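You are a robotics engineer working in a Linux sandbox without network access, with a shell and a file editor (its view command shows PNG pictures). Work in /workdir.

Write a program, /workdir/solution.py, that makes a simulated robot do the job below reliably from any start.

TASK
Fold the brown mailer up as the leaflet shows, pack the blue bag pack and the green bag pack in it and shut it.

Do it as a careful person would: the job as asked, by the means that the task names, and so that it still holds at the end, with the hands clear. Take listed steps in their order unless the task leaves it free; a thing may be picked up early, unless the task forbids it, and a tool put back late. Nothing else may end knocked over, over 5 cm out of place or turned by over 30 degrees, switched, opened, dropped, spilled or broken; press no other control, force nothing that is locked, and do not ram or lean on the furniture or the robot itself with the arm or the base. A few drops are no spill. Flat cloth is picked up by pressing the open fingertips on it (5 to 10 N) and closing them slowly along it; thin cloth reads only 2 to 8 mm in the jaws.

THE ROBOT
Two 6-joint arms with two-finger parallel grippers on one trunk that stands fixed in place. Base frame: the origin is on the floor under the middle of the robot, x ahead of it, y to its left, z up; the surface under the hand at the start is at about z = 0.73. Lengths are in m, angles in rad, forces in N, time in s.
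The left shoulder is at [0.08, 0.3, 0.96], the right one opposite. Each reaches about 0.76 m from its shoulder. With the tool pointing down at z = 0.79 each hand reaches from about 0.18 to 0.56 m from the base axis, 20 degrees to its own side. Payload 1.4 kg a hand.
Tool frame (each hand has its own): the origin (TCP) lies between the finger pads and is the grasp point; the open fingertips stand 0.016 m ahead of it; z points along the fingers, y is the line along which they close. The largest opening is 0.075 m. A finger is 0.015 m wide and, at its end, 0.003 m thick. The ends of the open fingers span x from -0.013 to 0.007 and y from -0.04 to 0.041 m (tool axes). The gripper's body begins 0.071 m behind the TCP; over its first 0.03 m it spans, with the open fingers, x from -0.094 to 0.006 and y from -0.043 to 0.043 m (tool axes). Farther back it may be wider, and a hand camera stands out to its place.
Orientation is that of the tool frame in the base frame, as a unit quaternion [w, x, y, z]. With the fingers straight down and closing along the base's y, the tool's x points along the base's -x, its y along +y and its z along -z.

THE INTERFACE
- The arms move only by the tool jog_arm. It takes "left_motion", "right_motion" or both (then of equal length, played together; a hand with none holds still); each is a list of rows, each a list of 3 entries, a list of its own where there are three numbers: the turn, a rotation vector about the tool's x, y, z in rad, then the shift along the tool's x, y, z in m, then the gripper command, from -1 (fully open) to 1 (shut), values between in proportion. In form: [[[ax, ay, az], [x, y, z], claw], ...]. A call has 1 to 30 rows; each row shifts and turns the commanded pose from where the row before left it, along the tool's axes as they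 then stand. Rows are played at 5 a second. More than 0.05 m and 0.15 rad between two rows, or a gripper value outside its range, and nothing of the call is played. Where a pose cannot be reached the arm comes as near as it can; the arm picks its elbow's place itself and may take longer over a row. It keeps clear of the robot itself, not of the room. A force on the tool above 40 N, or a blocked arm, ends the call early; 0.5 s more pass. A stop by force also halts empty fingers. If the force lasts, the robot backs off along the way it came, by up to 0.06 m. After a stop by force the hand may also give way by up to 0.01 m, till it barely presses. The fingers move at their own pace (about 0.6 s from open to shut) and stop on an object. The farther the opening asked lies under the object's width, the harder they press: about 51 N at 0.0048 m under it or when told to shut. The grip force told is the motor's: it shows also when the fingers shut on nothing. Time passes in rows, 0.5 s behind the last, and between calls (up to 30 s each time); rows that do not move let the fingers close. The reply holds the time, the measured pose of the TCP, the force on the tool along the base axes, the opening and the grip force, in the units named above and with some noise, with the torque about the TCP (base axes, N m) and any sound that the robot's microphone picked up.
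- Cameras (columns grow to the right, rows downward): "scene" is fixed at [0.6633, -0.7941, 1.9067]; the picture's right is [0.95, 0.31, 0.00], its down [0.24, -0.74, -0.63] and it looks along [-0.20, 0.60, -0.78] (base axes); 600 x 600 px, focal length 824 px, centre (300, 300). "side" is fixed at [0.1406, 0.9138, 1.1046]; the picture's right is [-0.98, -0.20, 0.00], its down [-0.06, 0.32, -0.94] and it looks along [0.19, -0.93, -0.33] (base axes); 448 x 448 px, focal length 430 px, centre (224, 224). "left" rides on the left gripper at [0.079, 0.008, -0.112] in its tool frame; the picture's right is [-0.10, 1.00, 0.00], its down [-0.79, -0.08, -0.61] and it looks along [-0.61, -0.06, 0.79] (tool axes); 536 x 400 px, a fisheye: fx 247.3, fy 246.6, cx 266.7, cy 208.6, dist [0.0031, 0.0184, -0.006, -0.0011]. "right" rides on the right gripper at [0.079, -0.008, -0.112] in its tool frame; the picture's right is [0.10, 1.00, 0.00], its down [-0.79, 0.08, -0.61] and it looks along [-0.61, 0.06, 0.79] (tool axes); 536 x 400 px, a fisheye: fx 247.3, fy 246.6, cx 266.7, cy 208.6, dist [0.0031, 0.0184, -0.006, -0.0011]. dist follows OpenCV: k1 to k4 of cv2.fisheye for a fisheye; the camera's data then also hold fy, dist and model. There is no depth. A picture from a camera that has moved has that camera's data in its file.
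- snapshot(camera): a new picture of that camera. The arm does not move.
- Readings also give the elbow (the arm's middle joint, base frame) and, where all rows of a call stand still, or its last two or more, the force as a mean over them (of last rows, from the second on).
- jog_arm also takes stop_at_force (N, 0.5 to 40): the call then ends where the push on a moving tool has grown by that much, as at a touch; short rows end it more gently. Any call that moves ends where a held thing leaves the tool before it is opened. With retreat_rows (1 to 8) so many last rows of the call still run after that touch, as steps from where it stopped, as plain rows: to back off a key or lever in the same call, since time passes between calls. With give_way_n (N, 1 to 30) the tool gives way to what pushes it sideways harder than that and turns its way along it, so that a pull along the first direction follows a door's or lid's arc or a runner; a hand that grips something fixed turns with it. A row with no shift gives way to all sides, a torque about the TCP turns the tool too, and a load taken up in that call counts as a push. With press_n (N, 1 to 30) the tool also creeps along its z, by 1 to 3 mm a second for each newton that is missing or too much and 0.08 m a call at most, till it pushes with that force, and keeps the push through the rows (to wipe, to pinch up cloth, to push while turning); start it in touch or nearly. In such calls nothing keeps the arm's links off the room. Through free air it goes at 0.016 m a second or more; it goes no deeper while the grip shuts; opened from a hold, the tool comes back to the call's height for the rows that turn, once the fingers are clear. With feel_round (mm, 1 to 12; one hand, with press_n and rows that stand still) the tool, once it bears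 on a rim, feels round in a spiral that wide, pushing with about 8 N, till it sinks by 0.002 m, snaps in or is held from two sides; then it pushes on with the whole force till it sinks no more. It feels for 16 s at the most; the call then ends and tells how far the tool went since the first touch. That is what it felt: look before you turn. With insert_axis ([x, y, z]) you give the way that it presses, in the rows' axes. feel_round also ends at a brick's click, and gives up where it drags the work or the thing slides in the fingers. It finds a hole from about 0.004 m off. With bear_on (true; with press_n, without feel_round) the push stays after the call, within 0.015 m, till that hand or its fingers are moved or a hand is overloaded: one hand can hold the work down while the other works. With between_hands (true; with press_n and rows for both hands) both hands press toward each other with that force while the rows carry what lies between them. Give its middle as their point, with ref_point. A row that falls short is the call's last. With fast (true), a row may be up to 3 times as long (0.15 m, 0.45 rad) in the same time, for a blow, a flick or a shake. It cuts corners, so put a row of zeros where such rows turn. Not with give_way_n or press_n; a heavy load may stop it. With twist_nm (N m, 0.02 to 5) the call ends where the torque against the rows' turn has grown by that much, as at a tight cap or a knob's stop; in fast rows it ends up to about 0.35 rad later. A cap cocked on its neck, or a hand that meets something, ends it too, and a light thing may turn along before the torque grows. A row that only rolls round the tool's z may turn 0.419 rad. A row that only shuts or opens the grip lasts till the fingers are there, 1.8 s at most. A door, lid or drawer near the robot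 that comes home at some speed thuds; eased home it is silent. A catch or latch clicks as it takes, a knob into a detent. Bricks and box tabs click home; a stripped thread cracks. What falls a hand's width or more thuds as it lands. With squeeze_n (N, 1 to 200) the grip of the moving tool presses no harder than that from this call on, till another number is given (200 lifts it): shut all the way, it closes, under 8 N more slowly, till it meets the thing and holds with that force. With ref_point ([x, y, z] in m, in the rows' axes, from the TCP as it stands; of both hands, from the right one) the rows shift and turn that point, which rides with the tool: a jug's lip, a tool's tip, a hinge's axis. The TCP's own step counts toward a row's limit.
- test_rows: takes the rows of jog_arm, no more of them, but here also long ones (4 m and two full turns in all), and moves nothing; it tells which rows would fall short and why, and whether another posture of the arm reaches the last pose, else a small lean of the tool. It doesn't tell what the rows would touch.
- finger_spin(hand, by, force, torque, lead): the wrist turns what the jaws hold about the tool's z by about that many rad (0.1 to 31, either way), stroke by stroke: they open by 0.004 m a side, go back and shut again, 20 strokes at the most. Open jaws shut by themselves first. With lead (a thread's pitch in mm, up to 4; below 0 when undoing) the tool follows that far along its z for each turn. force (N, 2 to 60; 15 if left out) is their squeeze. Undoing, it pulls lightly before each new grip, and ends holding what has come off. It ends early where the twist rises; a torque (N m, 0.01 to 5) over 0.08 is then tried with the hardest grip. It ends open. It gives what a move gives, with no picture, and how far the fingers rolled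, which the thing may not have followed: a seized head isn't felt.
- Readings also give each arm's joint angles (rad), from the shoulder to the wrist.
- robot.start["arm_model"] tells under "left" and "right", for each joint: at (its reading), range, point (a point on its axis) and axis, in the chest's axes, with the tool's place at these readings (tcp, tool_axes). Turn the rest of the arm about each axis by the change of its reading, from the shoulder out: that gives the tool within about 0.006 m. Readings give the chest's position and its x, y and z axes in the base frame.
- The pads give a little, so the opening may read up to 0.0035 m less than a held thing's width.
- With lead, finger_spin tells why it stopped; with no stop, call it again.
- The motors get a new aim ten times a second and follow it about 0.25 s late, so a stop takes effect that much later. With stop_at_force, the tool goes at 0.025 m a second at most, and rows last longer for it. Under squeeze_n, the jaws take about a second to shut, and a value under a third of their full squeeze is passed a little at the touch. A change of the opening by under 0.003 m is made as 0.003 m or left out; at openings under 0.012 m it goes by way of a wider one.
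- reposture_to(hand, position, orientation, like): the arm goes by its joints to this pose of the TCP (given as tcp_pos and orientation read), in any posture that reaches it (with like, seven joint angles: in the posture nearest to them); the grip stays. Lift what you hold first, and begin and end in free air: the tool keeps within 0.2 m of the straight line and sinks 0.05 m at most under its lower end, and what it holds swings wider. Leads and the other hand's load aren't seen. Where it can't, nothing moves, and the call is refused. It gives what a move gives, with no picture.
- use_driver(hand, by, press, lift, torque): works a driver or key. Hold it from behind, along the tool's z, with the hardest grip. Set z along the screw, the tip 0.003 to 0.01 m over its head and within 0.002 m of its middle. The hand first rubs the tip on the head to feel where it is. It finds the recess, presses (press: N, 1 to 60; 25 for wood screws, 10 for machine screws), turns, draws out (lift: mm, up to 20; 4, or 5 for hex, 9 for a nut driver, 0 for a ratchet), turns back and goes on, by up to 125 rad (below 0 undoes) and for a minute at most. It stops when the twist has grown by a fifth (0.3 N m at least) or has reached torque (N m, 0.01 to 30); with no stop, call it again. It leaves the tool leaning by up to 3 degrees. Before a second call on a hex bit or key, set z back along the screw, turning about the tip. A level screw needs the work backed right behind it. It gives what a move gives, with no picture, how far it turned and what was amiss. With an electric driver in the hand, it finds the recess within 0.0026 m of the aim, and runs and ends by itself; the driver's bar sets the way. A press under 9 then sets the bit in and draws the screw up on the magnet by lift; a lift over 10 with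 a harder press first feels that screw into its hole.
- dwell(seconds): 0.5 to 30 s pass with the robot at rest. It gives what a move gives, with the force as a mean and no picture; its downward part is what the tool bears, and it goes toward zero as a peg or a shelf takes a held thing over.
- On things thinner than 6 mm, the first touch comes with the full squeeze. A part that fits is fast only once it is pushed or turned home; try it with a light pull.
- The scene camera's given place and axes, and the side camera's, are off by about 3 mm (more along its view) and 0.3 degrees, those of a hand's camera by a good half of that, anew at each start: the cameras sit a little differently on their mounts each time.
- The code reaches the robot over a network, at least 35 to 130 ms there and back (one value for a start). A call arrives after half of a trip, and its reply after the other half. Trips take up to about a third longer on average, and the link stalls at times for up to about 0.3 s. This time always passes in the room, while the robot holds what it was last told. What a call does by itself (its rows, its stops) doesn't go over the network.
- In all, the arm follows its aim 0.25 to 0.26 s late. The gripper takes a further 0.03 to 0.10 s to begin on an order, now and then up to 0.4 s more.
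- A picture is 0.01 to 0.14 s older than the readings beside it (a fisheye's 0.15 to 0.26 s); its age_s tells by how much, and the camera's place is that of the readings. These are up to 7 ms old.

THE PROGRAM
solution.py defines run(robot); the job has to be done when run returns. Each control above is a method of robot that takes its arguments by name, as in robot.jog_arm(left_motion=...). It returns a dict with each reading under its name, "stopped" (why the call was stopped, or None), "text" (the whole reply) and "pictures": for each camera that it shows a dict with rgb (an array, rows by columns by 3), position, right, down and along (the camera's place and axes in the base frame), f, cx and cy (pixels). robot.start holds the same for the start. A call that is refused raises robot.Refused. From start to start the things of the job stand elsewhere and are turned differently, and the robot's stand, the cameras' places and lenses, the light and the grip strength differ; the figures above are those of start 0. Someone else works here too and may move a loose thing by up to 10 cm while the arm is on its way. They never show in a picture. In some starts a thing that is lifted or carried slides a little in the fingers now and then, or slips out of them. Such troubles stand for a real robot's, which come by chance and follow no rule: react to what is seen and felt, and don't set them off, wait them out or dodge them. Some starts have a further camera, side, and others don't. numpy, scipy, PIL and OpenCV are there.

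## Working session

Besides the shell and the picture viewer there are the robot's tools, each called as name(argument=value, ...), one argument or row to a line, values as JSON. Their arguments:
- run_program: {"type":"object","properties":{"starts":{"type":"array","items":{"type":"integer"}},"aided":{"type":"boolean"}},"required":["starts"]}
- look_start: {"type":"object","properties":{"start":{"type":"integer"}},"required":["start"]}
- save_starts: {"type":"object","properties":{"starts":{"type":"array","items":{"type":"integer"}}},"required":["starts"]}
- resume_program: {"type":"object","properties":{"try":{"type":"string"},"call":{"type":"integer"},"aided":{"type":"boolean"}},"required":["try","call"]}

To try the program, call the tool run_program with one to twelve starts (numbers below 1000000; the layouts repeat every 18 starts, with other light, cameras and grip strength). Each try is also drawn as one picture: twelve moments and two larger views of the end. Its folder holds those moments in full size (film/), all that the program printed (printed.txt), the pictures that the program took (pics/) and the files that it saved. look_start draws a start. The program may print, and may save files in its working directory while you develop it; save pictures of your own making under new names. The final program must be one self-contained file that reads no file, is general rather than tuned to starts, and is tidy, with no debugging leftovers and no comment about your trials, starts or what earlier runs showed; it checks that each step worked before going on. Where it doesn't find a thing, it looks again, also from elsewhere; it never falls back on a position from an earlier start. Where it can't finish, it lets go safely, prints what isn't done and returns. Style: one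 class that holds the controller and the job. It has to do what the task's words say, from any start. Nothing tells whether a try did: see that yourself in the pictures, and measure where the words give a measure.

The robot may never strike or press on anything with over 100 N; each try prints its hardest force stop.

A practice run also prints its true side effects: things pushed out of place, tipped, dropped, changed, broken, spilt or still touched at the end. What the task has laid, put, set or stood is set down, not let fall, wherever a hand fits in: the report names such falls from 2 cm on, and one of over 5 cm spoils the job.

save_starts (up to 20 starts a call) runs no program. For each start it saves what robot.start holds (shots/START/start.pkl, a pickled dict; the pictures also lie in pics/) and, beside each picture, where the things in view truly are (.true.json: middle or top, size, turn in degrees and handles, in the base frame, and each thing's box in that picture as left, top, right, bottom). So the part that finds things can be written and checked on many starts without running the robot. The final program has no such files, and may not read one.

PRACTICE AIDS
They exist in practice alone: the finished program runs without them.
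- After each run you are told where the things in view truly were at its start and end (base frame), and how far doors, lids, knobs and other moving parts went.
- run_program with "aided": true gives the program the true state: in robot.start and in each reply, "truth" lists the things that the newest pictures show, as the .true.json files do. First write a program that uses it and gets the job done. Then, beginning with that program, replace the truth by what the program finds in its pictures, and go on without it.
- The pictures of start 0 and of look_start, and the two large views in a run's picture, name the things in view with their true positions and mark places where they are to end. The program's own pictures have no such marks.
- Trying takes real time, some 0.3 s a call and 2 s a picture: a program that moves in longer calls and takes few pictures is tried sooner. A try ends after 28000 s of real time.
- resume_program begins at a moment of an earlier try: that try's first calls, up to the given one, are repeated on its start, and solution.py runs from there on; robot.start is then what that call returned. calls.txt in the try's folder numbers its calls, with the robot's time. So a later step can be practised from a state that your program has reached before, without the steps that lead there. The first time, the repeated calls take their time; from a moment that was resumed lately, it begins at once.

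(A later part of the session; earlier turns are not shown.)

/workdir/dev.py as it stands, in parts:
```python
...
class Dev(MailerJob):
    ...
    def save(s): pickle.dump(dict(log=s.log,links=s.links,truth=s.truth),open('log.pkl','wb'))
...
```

```bash
cd /workdir; cmp solution.py final_solution.py && cmp solution.py runs/095_start64/solution.py && echo "solution.py is the tested file"; ls runs/095_start72 runs/095_start72/film; for s in 65 71 72; do echo "== $s"; cat runs/095_start$s/printed.txt; grep -v -E "(jog_arm|snapshot|dwell)$" runs/095_start$s/calls.txt | cut -c1-200; done
```

```text
solution.py is the tested file
runs/095_start72:
calls.txt
film
film.png
pics
printed.txt
solution.py

runs/095_start72/film:
00_0s.png
01_85s.png
02_168s.png
03_344s.png
04_520s.png
05_695s.png
06_808s.png
07_925s.png
08_1037s.png
09_1122s.png
10_1222s.png
11_1322s.png
== 65
The mailer is folded, packed and shut.
220 684.9 s reposture_to
226 695.5 s reposture_to
== 71
Setback: stopped in row 15 (left hand): the held thing left the tool.
The mailer is folded, packed and shut.
297 829.6 s reposture_to
298 830.5 s reposture_to
== 72
Setback: stopped in row 7 (right hand): the held thing left the tool.
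Setback: stopped in row 16 (right hand): the held thing left the tool.
The mailer is folded, packed and shut.
137 293.3 s reposture_to
138 294.1 s reposture_to
173 357.2 s reposture_to
174 358.0 s reposture_to
```

View /workdir/runs/095_start72/film.png

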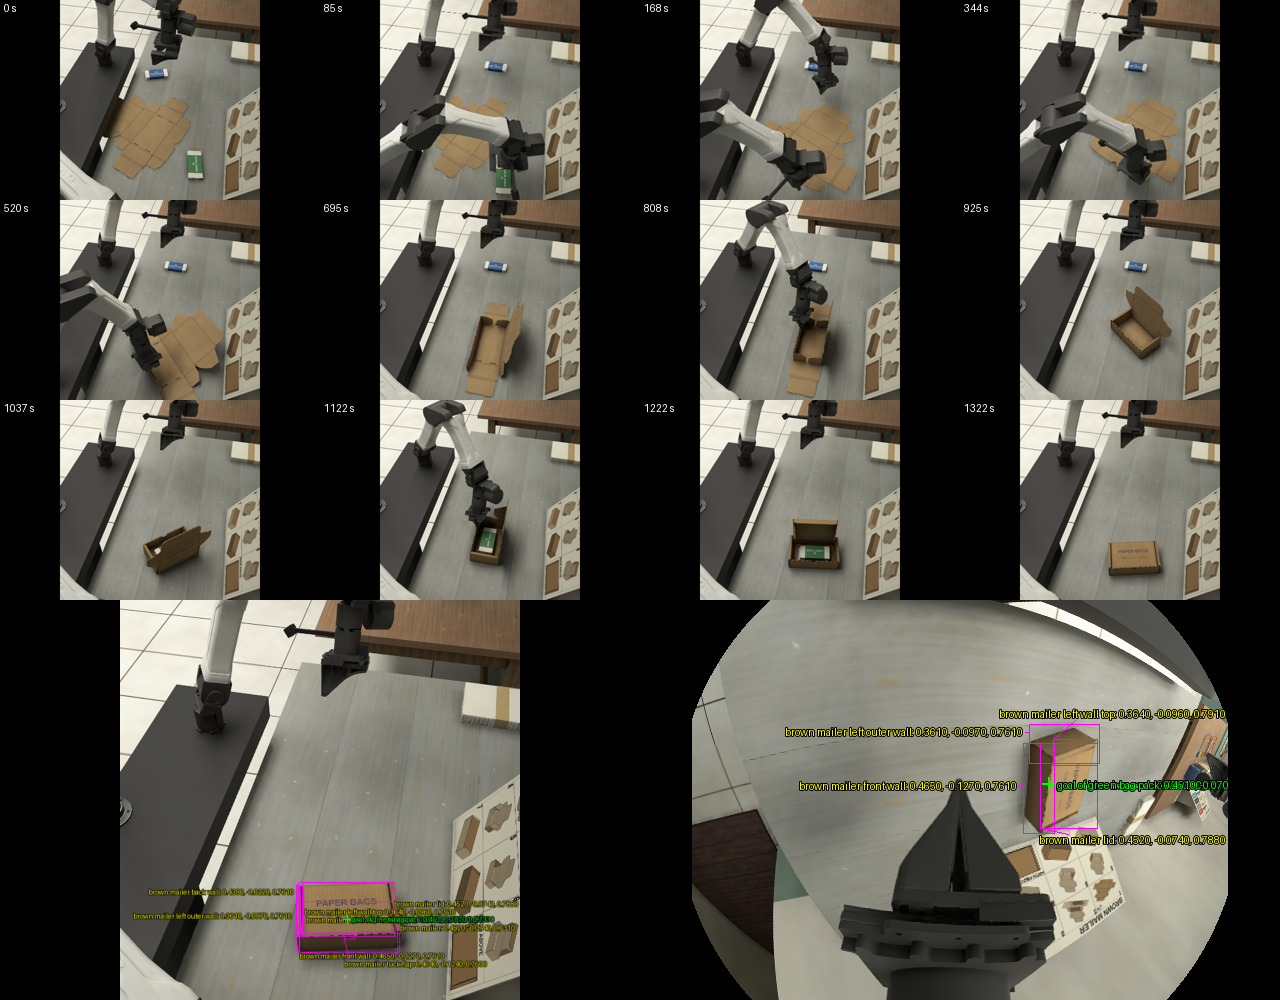

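```bash
cd /workdir && cmp solution.py final_solution.py && echo same && wc -l solution.py && ls runs | tail -15 && ls runs/095_start71 runs/095_start71/film && cat runs/095_start71/printed.txt | head -80
```

```text
same
1553 solution.py
092_start1011
093_start30
094_start1011
095_start64
095_start65
095_start66
095_start67
095_start68
095_start69
095_start70
095_start71
095_start72
095_start73
095_start74
095_start75
runs/095_start71:
calls.txt
film
film.png
pics
printed.txt
solution.py

runs/095_start71/film:
00_0s.png
01_67s.png
02_152s.png
03_281s.png
04_469s.png
05_578s.png
06_731s.png
07_876s.png
08_972s.png
09_1039s.png
10_1171s.png
11_1241s.png
Setback: stopped in row 15 (left hand): the held thing left the tool.
The mailer is folded, packed and shut.
```

```bash
cd /workdir && sed -n 265,305p runs/095_start71/calls.txt | cut -c1-260; ls runs/095_start71/pics | wc -l
```

```text
265 770.8 s snapshot
266 770.9 s snapshot
267 774.9 s jog_arm
268 776.1 s jog_arm
269 780.3 s jog_arm
270 784.4 s jog_arm
271 787.4 s jog_arm
272 790.6 s jog_arm
273 795.1 s jog_arm
274 795.2 s snapshot
275 795.3 s snapshot
276 795.5 s snapshot
277 798.5 s jog_arm
278 798.6 s snapshot
279 800.8 s jog_arm
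280 801.0 s snapshot
281 803.0 s jog_arm
282 806.5 s jog_arm
283 811.1 s jog_arm
284 812.6 s jog_arm
285 814.0 s jog_arm
286 815.4 s jog_arm
287 816.9 s jog_arm
288 819.1 s jog_arm
289 820.2 s jog_arm
290 822.5 s jog_arm
291 823.9 s jog_arm
292 824.7 s jog_arm
293 825.8 s jog_arm
294 826.6 s jog_arm
295 827.4 s jog_arm
296 828.8 s jog_arm
297 829.6 s reposture_to
298 830.5 s reposture_to
299 830.6 s snapshot
300 830.7 s snapshot
301 830.9 s snapshot
302 836.1 s jog_arm
303 839.8 s jog_arm
304 839.9 s snapshot
305 842.8 s jog_arm
288
```

```bash
cd /workdir && python - <<'E'
from PIL import Image, ImageDraw
import glob
ims=[]
for s in range(64,76):
    f=sorted(glob.glob(f'runs/095_start{s}/film/11_*.png'))[0]
    im=Image.open(f).convert('RGB'); print(s,f,im.size)
    ims.append((s,im))
w,h=ims[0][1].size
sc=480/w
W,H=int(w*sc),int(h*sc)
M=Image.new('RGB',(4*W,3*H))
for i,(s,im) in enumerate(ims):
    t=im.resize((W,H),Image.LANCZOS); ImageDraw.Draw(t).text((5,5),str(s),fill=(255,255,0))
    M.paste(t,((i%4)*W,(i//4)*H))
M.save('ends_095.png'); print(M.size)
E
ls runs/095_start71/pics | tr '\n' ' ' | cut -c1-6000
```

```text
64 runs/095_start64/film/11_1201s.png (640, 400)
65 runs/095_start65/film/11_1172s.png (640, 400)
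66 runs/095_start66/film/11_1205s.png (640, 400)
67 runs/095_start67/film/11_1181s.png (640, 400)
68 runs/095_start68/film/11_1133s.png (640, 400)
69 runs/095_start69/film/11_1181s.png (640, 400)
70 runs/095_start70/film/11_1172s.png (640, 400)
71 runs/095_start71/film/11_1241s.png (640, 400)
72 runs/095_start72/film/11_1322s.png (640, 400)
73 runs/095_start73/film/11_1178s.png (640, 400)
74 runs/095_start74/film/11_1166s.png (640, 400)
75 runs/095_start75/film/11_1222s.png (640, 400)
(1920, 900)
000_left.json 000_left.png 000_right.json 000_right.png 000_scene.json 000_scene.png 000_side.json 000_side.png 002_scene.json 002_scene.png 004_scene.json 004_scene.png 008_left.json 008_left.png 010_left.json 010_left.png 013_left.json 013_left.png 015_left.json 015_left.png 018_right.json 018_right.png 020_right.json 020_right.png 023_right.json 023_right.png 025_right.json 025_right.png 026_scene.json 026_scene.png 028_scene.json 028_scene.png 032_left.json 032_left.png 033_scene.json 033_scene.png 035_left.json 035_left.png 038_left.json 038_left.png 045_left.json 045_left.png 047_right.json 047_right.png 050_right.json 050_right.png 052_right.json 052_right.png 059_right.json 059_right.png 062_scene.json 062_scene.png 064_scene.json 064_scene.png 071_scene.json 071_scene.png 073_scene.json 073_scene.png 080_scene.json 080_scene.png 082_scene.json 082_scene.png 085_left.json 085_left.png 088_left.json 088_left.png 092_left.json 092_left.png 094_left.json 094_left.png 096_left.json 096_left.png 099_left.json 099_left.png 101_left.json 101_left.png 104_left.json 104_left.png 106_right.json 106_right.png 108_right.json 108_right.png 112_right.json 112_right.png 114_right.json 114_right.png 116_right.json 116_right.png 119_right.json 119_right.png 121_right.json 121_right.png 123_right.json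 123_right.png 124_scene.json 124_scene.png 126_scene.json 126_scene.png 129_scene.json 129_scene.png 131_scene.json 131_scene.png 153_scene.json 153_scene.png 154_left.json 154_left.png 155_right.json 155_right.png 169_scene.json 169_scene.png 170_left.json 170_left.png 177_scene.json 177_scene.png 178_left.json 178_left.png 192_scene.json 192_scene.png 193_left.json 193_left.png 194_right.json 194_right.png 201_scene.json 201_scene.png 202_left.json 202_left.png 209_scene.json 209_scene.png 210_left.json 210_left.png 217_scene.json 217_scene.png 218_left.json 218_left.png 222_scene.json 222_scene.png 223_left.json 223_left.png 224_right.json 224_right.png 231_scene.json 231_scene.png 232_right.json 232_right.png 239_scene.json 239_scene.png 240_right.json 240_right.png 247_scene.json 247_scene.png 248_right.json 248_right.png 253_scene.json 253_scene.png 254_right.json 254_right.png 266_scene.json 266_scene.png 267_right.json 267_right.png 271_scene.json 271_scene.png 272_left.json 272_left.png 273_right.json 273_right.png 280_scene.json 280_scene.png 281_left.json 281_left.png 293_scene.json 293_scene.png 294_left.json 294_left.png 298_scene.json 298_scene.png 299_left.json 299_left.png 300_right.json 300_right.png 308_scene.json 308_scene.png 309_left.json 309_left.png 310_right.json 310_right.png 312_left.json 312_left.png 314_left.json 314_left.png 333_scene.json 333_scene.png 334_left.json 334_left.png 335_right.json 335_right.png 338_left.json 338_left.png 341_left.json 341_left.png 343_left.json 343_left.png 345_left.json 345_left.png 352_left.json 352_left.png 356_scene.json 356_scene.png 357_left.json 357_left.png 358_right.json 358_right.png 366_scene.json 366_scene.png 367_left.json 367_left.png 368_right.json 368_right.png 376_scene.json 376_scene.png 377_left.json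 377_left.png 378_right.json 378_right.png 380_right.json 380_right.png 382_right.json 382_right.png 389_right.json 389_right.png 392_scene.json 392_scene.png 393_left.json 393_left.png 394_right.json 394_right.png 401_scene.json 401_scene.png 402_left.json 402_left.png 410_scene.json 410_scene.png 411_left.json 411_left.png 415_scene.json 415_scene.png 416_left.json 416_left.png 417_right.json 417_right.png 424_scene.json 424_scene.png 425_right.json 425_right.png 433_scene.json 433_scene.png 434_right.json 434_right.png 440_scene.json 440_scene.png 441_left.json 441_left.png 442_right.json 442_right.png 453_scene.json 453_scene.png 454_left.json 454_left.png 455_right.json 455_right.png 462_scene.json 462_scene.png 463_left.json 463_left.png 464_right.json 464_right.png 475_scene.json 475_scene.png 476_left.json 476_left.png 477_right.json 477_right.png 482_scene.json 482_scene.png 483_left.json 483_left.png 484_right.json 484_right.png 
```

```bash
cd /workdir && grep -n "def \|^class " solution.py | sed -n 1,200p
```

```text
35:def rot(vector):
39:def rotvec(R):
47:def quaternion_matrix(q):
53:def matrix_quaternion(R):
59:def spin(degrees):
63:def wrap(degrees):
67:def attitude(heel, roll=0, pitch=0):
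72:def fingertip(side=0, width=0):
77:def panel_table():
101:def rim_points(outline, height=0, inset=0):
112:def side_folds(side, state):
116:def panel_poses(angles):
125:def flat_shape(points, margin=0):
136:def project(view, points):
149:def pixel_rays(view, step):
159:def sample(image, pixels):
164:def silhouette(view, rims):
173:def plan_grid(step, near, far, left, height=0):
178:def jacobian(function, x, steps):
195:class Trouble(Exception):
199:class MailerJob:
200:    def __init__(self, robot):
219:    def measure_links(self, model):
238:    def chain(links, q):
249:    def unchain(links, p, R):
268:    def true_pose(self, hand, angles, error=None):
275:    def angles_for(self, hand, p, R):
281:    def slack(self, hand, angles):
286:    def balls(self, hand, angles, width):
306:    def posture(self, hand, leg):
309:    def ease(self, hand, leg):
316:    def read_joints(self, hand):
319:    def read_pose(self, hand):
323:    def read_width(self, hand):
326:    def sensed_pose(self, hand, q=None, lag=None, error=None):
336:    def rest_here(self, hand):
344:    def frame(self, place=None, mirror=None):
349:    def leg(self, point, turn, width=None, by=fingertip(), push=(0, 0, 0), at=None,
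362:    def route(self, hand, legs):
384:    def go(self, legs, rest=0, **options):
394:    def play(self, steps, options):
423:    def lead(self, hand, angles, width, load):
434:    def send(self, rows, options):
447:    def take(self, reply):
451:    def wait(self, seconds):
454:    def where(self, hand):
459:    def gap(self, hand, leg):
464:    def distance(self, hand, leg):
467:    def shortfall(self, hand, leg):
471:    def insist(self, hand, leg_for, force):
479:    def spot(self, point, turn, width=None, **more):
483:    def free(self, point, turn, width=None, **more):
487:    def aside(self, hand, ahead=310):
491:    def park(self, *hands, ahead=310):
501:    def withdraw(self):
527:    def picture(self, camera):
553:    def camera_pose(self, hand, q, lag, offset, axes, error=None):
558:    def blocked(self, origin, rays):
571:    def plan_view(view, grid, image):
579:    def card_map(views, grid):
584:    def rims(place, angles):
591:    def find_edges(self, view, place, angles, reach):
617:    def fit_outline(self, scene, spread, reaches):
627:            def misses(x):
642:    def fit_place(self, views, place, angles, reaches, loose=()):
644:        def scene(x):
651:    def search(grid, layers, turns):
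663:    def search_flat(self, views):
669:    def search_near(self, views):
681:    def search_fold(self, views, place, angles, name, most):
685:        def score(folds):
695:    def search_pack(self, name, view, near=None, top=17, half=27.5):
710:    def fit_camera(self, view, reaches):
712:        def scene(x):
720:    def look(self, unknown=()):
726:        def fits(place):
750:    def find_room(self, views):
759:    def blank_middle(self):
762:    def find_blank(self):
781:    def calibrate(self, hand, turns):
787:        def pose(heel, roll, pitch):
803:    def refit_arm(self, hand):
808:        def misses(error):
819:    def calibrate_arms(self, turns):
829:    def survey(self):
834:    def drag_blank(self, goal):
856:    def align_blank(self):
878:    def find_pack(self, name, hand):
893:    def topple_pack(self, place):
902:    def pack_grasp(self, hand, place):
908:    def grip_pack(self, name, hand, place):
912:        def sight(height, **more):
940:    def shove_pack(self, hand, place):
952:    def move_pack_aside(self, name, hand):
976:    def on_wall(self, crease, along, radius, slope, lean, width=0, press=0, moment=0, bend=0, **more):
986:    def check_grip(self, hand, what):
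990:    def take_front_wall(self, hand, along):
991:        def jaws(radius, width, **more):
1001:    def slide(self, hand, grip, place, lift=0):
1009:    def carry(self, along, slope, place, lift=4):
1013:    def start_front_wall(self):
1019:        def lift(roll, width, push=(0, 0, 0), height=6, rows=3):
1022:        def wedge(x, height=3.5, **more):
1025:        def fold(slope, lift=0, width=0, **more):
1054:    def turn_blank(self, y, turn):
1060:    def start_back_wall(self):
1062:        def swung(angle, pull=4.0):
1068:        def press(back, force=0, **more):
1081:    def stand_front_wall(self):
1083:        def fold(slope, press):
1096:    def stand_back_wall(self):
1100:        def fold(angle, width=0, back=0, press=0, **more):
1127:    def front_grip(self, tip=0, press=14, lean=0):
1134:    def take_box(self, hand):
1148:    def release_box(self):
1149:        def jaws(crease, along, radius, width, **more):
1159:    def hold_box(self, hand, ahead=430):
1168:    def turn_box(self, hand, y, turn):
1176:    def fold_ear(self, hand, end):
1184:        def sweep(angle, clear=4, radius=None, height=None, force=0, **more):
1203:    def nudge_back_wall(self, hand):
1205:        def finger(x, out=0, **more):
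1214:    def roll_side(self, hand):
1218:        def finger(y, z, roll, pitch, width, force=(0, 0), **more):
1221:        def lift(angle, force=1.0, **more):
1227:        def over(angle, radius=40, **more):
1234:        def astride(angle, force=1.5):
1260:    def seat_side(self, hand):
1262:        def jaws(height, width, press=0, **more):
1284:    def stow_pack(self, name, level):
1289:        def inside(x, y, z, width=None, **more):
1292:        def locate():
1298:        def lay(y):
1331:    def panel_point(self, name, point, **folds):
1335:    def fold_wing(self, hand):
1339:        def finger(y, ahead, width, force=(0, 0), turn=None, **more):
1343:        def comfort(turn):
1347:        def sweep(angle, force=0, clear=3, **more):
1366:    def face_lid(self):
1372:    def back_stop(self, gap, force=0, height=42, **more):
1376:    def stop_approach(self):
1379:    def stop_retreat(self):
1382:    def crease_tuck(self):
1384:        def jaws(fold, radius=32, width=0, force=0, lid=0, **more):
1389:        def bend(*steps):
1409:    def on_tuck(self, lid, tuck, reach, force=(0, 0), height=0, width=50, **more):
1414:    def crease_lid(self):
1426:    def tuck_lid(self):
1428:        def rear(x, z, roll, force=(0, 0), width=50, **more):
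1450:    def press_lid(self):
1452:        def press(lid, force, height=0, **more):
1464:    def persist(self, step, *arguments):
1477:    def fold(self, expected, margin, step, *arguments, whole=False):
1496:    def lay_out(self):
1503:    def raise_walls(self):
1510:    def fold_ears(self):
1515:    def roll_sides(self):
1522:    def pack(self):
1526:    def fold_flaps(self):
1532:    def shut(self):
1537:    def work(self):
1552:def run(robot):
```

View /workdir/ends_095.png

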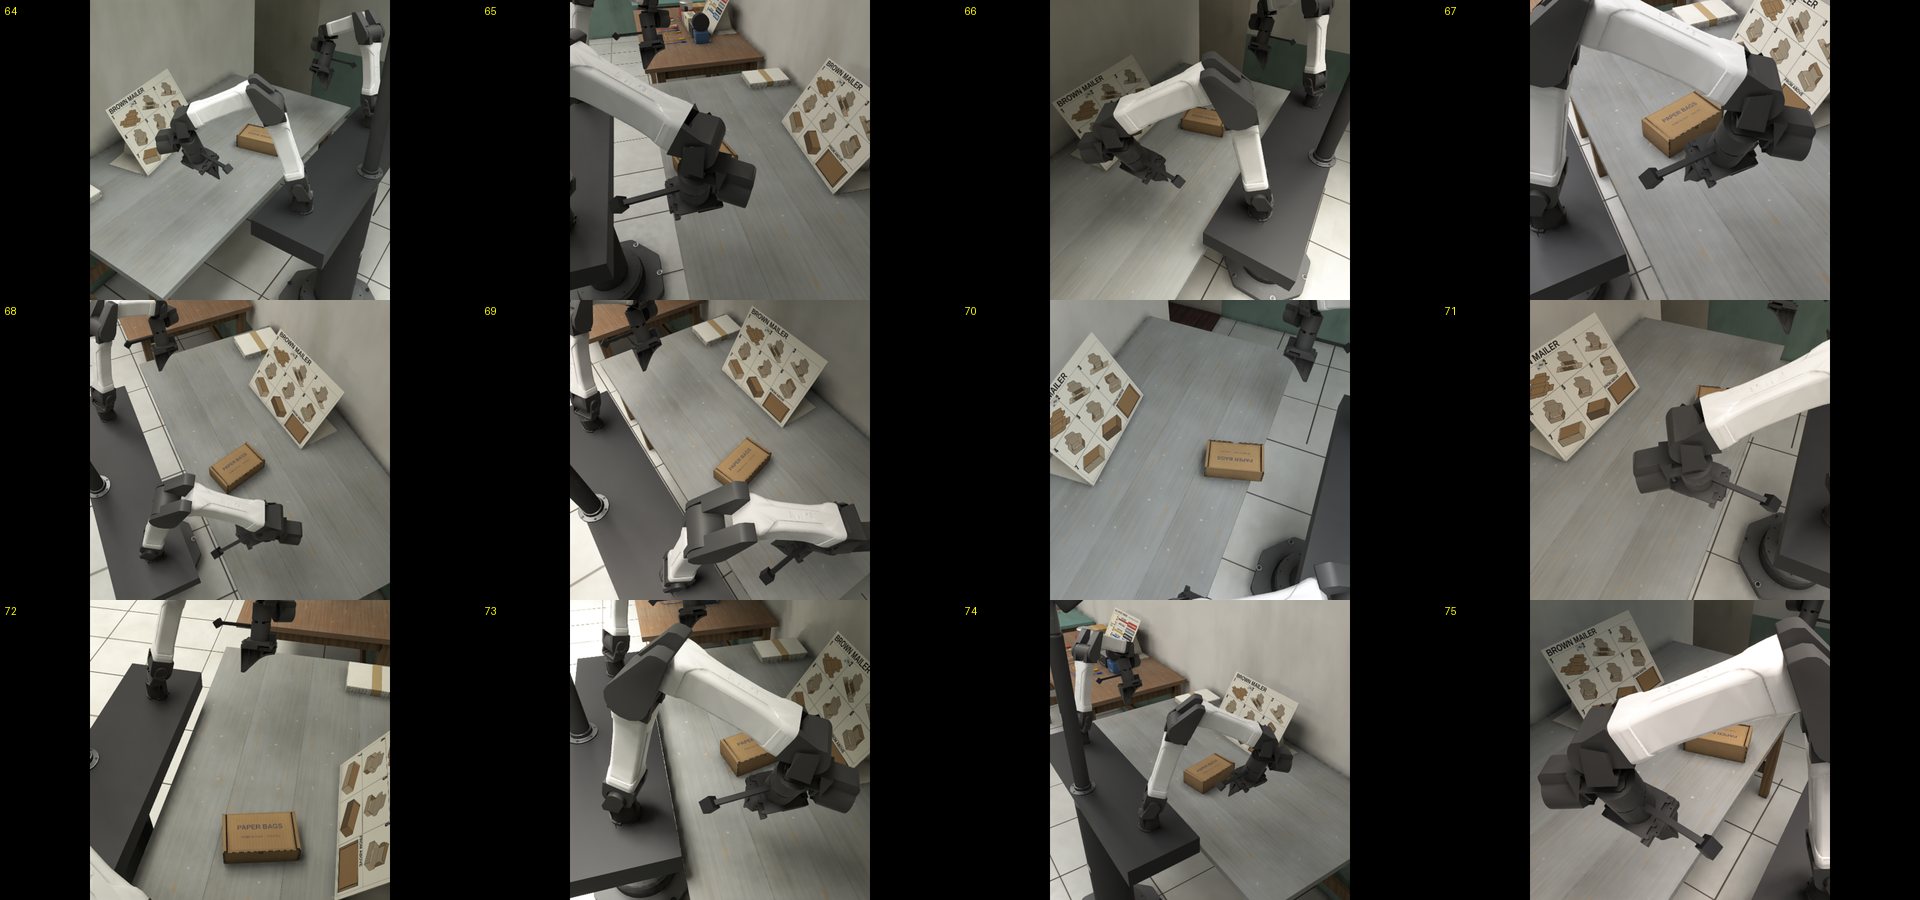

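```bash
cd /workdir && sed -n 1120,1175p solution.py && sed -n 1280,1330p solution.py && sed -n 1460,1553p solution.py
```

```text
        self.wait(25)
        self.go({folder: [fold(145, press=7), fold(131, press=5), fold(117, press=3), fold(103, press=1), fold(89)]})
        self.slide(folder, lambda _, **more: fold(89, **more), (430, 0, 0))
        self.go({folder: [fold(89, 30, rows=4), fold(89, 30, 70)]})

    # --------------------------------------------------------- ears and side walls

    def front_grip(self, tip=0, press=14, lean=0):
        """The holder's leg, with the mailer tipped toward the holder's side or the front wall leaning out."""
        turn, pivot = rot([-tip * DEG, 0, 0]), np.array([0, 93, 0])
        point = pivot + turn @ ((-54 - 32 * np.sin(lean * DEG), 48, 33.5) - pivot)
        return self.leg(point, turn @ attitude(-90, lean, -30), 0, push=(0, 0, -press),
                        at=(-54, 93 if tip else 35, 0), rows=4, place=self.held_place, mirror=self.holder)

    def take_box(self, hand):
        """Have a hand grip the upright front wall on its own side."""
        if self.holder != hand:
            if self.place[2] * hand < -20:
                self.turn_box(-hand, 0, 0)
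            if self.holder:
                self.release_box()
                self.look()
            self.mirror = hand
            self.go({hand: dict(self.on_wall(-80, 130, 140, 88, 25, 44), swing=True)})
            self.take_front_wall(hand, 48)
            self.angle['front'] = 89
        self.mirror = hand

    def release_box(self):
        def jaws(crease, along, radius, width, **more):
            return self.on_wall(crease, along, radius, 89, 30, width, place=self.held_place, mirror=hand, **more)

        hand, self.holder = self.holder, None
        self.go({hand: [jaws(-54, 48, 32, 0, rows=3), jaws(-54, 48, 32, 30, rows=4), jaws(-54, 70, 100, 30)]})
        if self.place[2] * hand > 30:
            self.go({hand: [self.free((275, hand * y, 170), (-hand * 90,)) for y in (-40, 120)]})
        else:
            self.go({hand: jaws(-80, 130, 140, 30)})

    def hold_box(self, hand, ahead=430):
        """Have a hand keep the mailer pressed on the table, square to the robot, for the other to work on."""
        if self.holder != hand:
            self.take_box(hand)
            self.carry(48, 90, (ahead, 0, 0), lift=2)
            self.go({hand: self.front_grip()})
            self.look()
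        self.mirror = -hand

    def turn_box(self, hand, y, turn):
        """Turn the mailer so that its lid stands out of a wrist's way, and let go of it."""
        if self.holder or (np.abs(self.place - (440, hand * y, hand * turn)) > (25, 50, 12)).any():
            self.take_box(hand)
            self.carry(48, 90, (440, hand * y, hand * turn), lift=2)
            self.release_box()
            self.look()

        raise Trouble('the tabs do not click')

    # ------------------------------------------------------------- packing and lid

    def stow_pack(self, name, level):
        """Lay a pack lengthwise in the middle of the mailer, on `level` packs that are in it already."""
        hand = LEFT if self.packs[name][1] > 0 else RIGHT
        top, turn = 20 + 17 * level, (0, 0, -20)

        def inside(x, y, z, width=None, **more):
            return self.leg((x, y, z), (-90, 0, turn[2]), width, **more)

        def locate():
            self.go({hand: inside(-10, 0, 90, 61)}, rest=4)
            place, score = self.search_pack(name, self.picture(NAME[hand]), self.place + [0, 0, 90], top)
            offset = self.frame()[0].T @ [*(place - self.place)[:2], top]
            return offset if score > 0.55 and (np.abs(offset[:2]) < (35, 45)).all() else None

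        def lay(y):
            self.go({hand: [inside(-4, y, top + 5, pace=10), inside(-4, y, top - 11, pace=8)]}, rest=2)
            self.go({hand: [inside(-4, y, top - 11, 61, rows=4), inside(-4, y, 50, pace=8)]}, squeeze_n=200)

        self.turn_box(hand, 40, 50)
        self.mirror, offset = hand, None
        if self.attempt:
            self.go({hand: dict(inside(-40, 200, 130), swing=True)})
            offset = locate()
            self.go({hand: inside(-40, 200, 130)})
        if offset is None:
            point, turn, middle = self.grip_pack(name, hand,
                                                 self.find_pack(name, hand) if self.attempt else self.packs[name])
            self.go({hand: [self.spot(point + [0, 0, 20], turn), inside(150, 230, 40),
                            inside(-8, 210, 80), inside(-8, middle, 80)]})
            if self.read_width(hand) < 45:
                raise Trouble(f'the {name} pack has slipped from the jaws')
            lay(middle)
        for _ in range(4):
            offset = locate()
            if offset is None:
                break
            if abs(offset[1]) < 8:
                self.go({hand: inside(-40, 200, 130)})
                self.look()
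                return
            x, y = np.clip(offset[0], -12, 8), offset[1]
            self.go({hand: [inside(x, y, 55, 65), inside(x, y, top - 11, pace=7)]}, rest=1)
            self.go({hand: inside(x, y, top - 11, 0, rows=7)}, squeeze_n=10)
            self.go({hand: inside(x, y, top + 5, pace=8)})
            lay(0)
        raise Trouble(f'the {name} pack is not seen in the middle of the mailer')

        self.go({RIGHT: [press(90, 0, rows=4), press(90, 0, 60)]})

    # --------------------------------------------------------------------- the job

    def persist(self, step, *arguments):
        """Do a step; where it goes wrong, let go, look again and repeat it."""
        for self.attempt in range(ATTEMPTS):
            try:
                return step(*arguments)
            except Trouble as trouble:
                print(f'Setback: {trouble}.')
                self.withdraw()
                if self.attempt == ATTEMPTS - 1:
                    raise
                if self.depth:
                    self.look()

    def fold(self, expected, margin, step, *arguments, whole=False):
        """Repeat a step till its panels are seen within `margin` degrees of the expected folds.

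        Where the eye cannot tell enough, `whole` also asks that the step has passed all its own checks."""
        self.clicks = 0
        for self.attempt in range(ATTEMPTS):
            passed = not whole
            try:
                step(*arguments)
                self.angle.update(expected)
                passed = True
            except Trouble as trouble:
                print(f'Setback: {trouble}.')
                self.withdraw()
            self.look(expected)
            if passed and all(self.angle[name] > angle - margin for name, angle in expected.items()):
                return
        raise Trouble('a panel does not stay folded')

    def lay_out(self):
        self.persist(self.survey)
        self.persist(self.move_pack_aside, 'blue', LEFT)
        self.persist(self.move_pack_aside, 'green', RIGHT)
        self.persist(self.align_blank)
        self.persist(self.calibrate_arms, SURVEY_TURNS)

    def raise_walls(self):
        self.fold({'front': 48}, 23, self.start_front_wall)
        self.fold({'back': 40}, 15, self.start_back_wall)
        self.loose = ('back',)
        self.persist(self.stand_front_wall)
        self.fold({'back': 82}, 14, self.stand_back_wall)

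    def fold_ears(self):
        for hand in (LEFT, RIGHT):
            self.fold({('front ear', hand): 88}, 38, self.fold_ear, hand, -1)
            self.fold({('back ear', hand): 88}, 38, self.fold_ear, hand, 1)

    def roll_sides(self):
        for hand in (RIGHT, LEFT):
            self.fold({('outer', hand): 90}, 18, self.roll_side, hand, whole=True)
            self.angle.update(side_folds(hand, SEATED))
        self.angle.update(front=90, back=89)
        self.loose = ('lid',)

    def pack(self):
        self.persist(self.stow_pack, 'blue', 0)
        self.persist(self.stow_pack, 'green', 1)

    def fold_flaps(self):
        for hand in (LEFT, RIGHT):
            self.fold({('wing', hand): 103}, 15, self.fold_wing, hand)
        self.fold({'tuck': 54}, 19, self.crease_tuck, whole=True)
        self.angle['tuck'] = np.clip(self.angle['tuck'], 52, 56)

    def shut(self):
        self.fold({'lid': 38, 'tuck': 54}, 16, self.crease_lid)
        self.fold({'lid': 88, 'tuck': 92}, 14, self.tuck_lid)
        self.fold({'lid': 91, 'tuck': 89, ('wing', LEFT): 98, ('wing', RIGHT): 98}, 6, self.press_lid)

    def work(self):
        stages = [('lay the work out', self.lay_out), ('raise the front and back walls', self.raise_walls),
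                  ('fold the ears in', self.fold_ears), ('roll the side walls over', self.roll_sides),
                  ('put the packs in', self.pack), ('fold the wings and the tuck flap', self.fold_flaps),
                  ('shut the lid', self.shut)]
        for index, (_, stage) in enumerate(stages):
            try:
                stage()
            except Trouble as trouble:
                self.withdraw()
                print(f'Stopped, because {trouble}. Not done: ' + '; '.join(text for text, _ in stages[index:]) + '.')
                return
        print('The mailer is folded, packed and shut.')


def run(robot):
    MailerJob(robot).work()
```

```bash
cd /workdir && python - <<'E'
from PIL import Image, ImageDraw
d='runs/095_start71/pics/'
names=['253_scene','266_scene','271_scene','280_scene','293_scene','298_scene','308_scene','333_scene','272_left','281_left','294_left','299_left']
M=Image.new('RGB',(4*480,3*440))
for i,n in enumerate(names):
    im=Image.open(d+n+'.png').convert('RGB')
    im.thumbnail((480,440))
    ImageDraw.Draw(im).text((5,5),n,fill=(255,255,0))
    M.paste(im,((i%4)*480,(i//4)*440))
M.save('slip71.png')
E
head -5 runs/095_start71/calls.txt; cat runs/095_start72/printed.txt; cat runs/095_start65/printed.txt
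```

```text
1 3.2 s jog_arm
2 3.3 s snapshot
3 6.8 s jog_arm
4 6.9 s snapshot
5 10.1 s jog_arm
Setback: stopped in row 7 (right hand): the held thing left the tool.
Setback: stopped in row 16 (right hand): the held thing left the tool.
The mailer is folded, packed and shut.
The mailer is folded, packed and shut.
```

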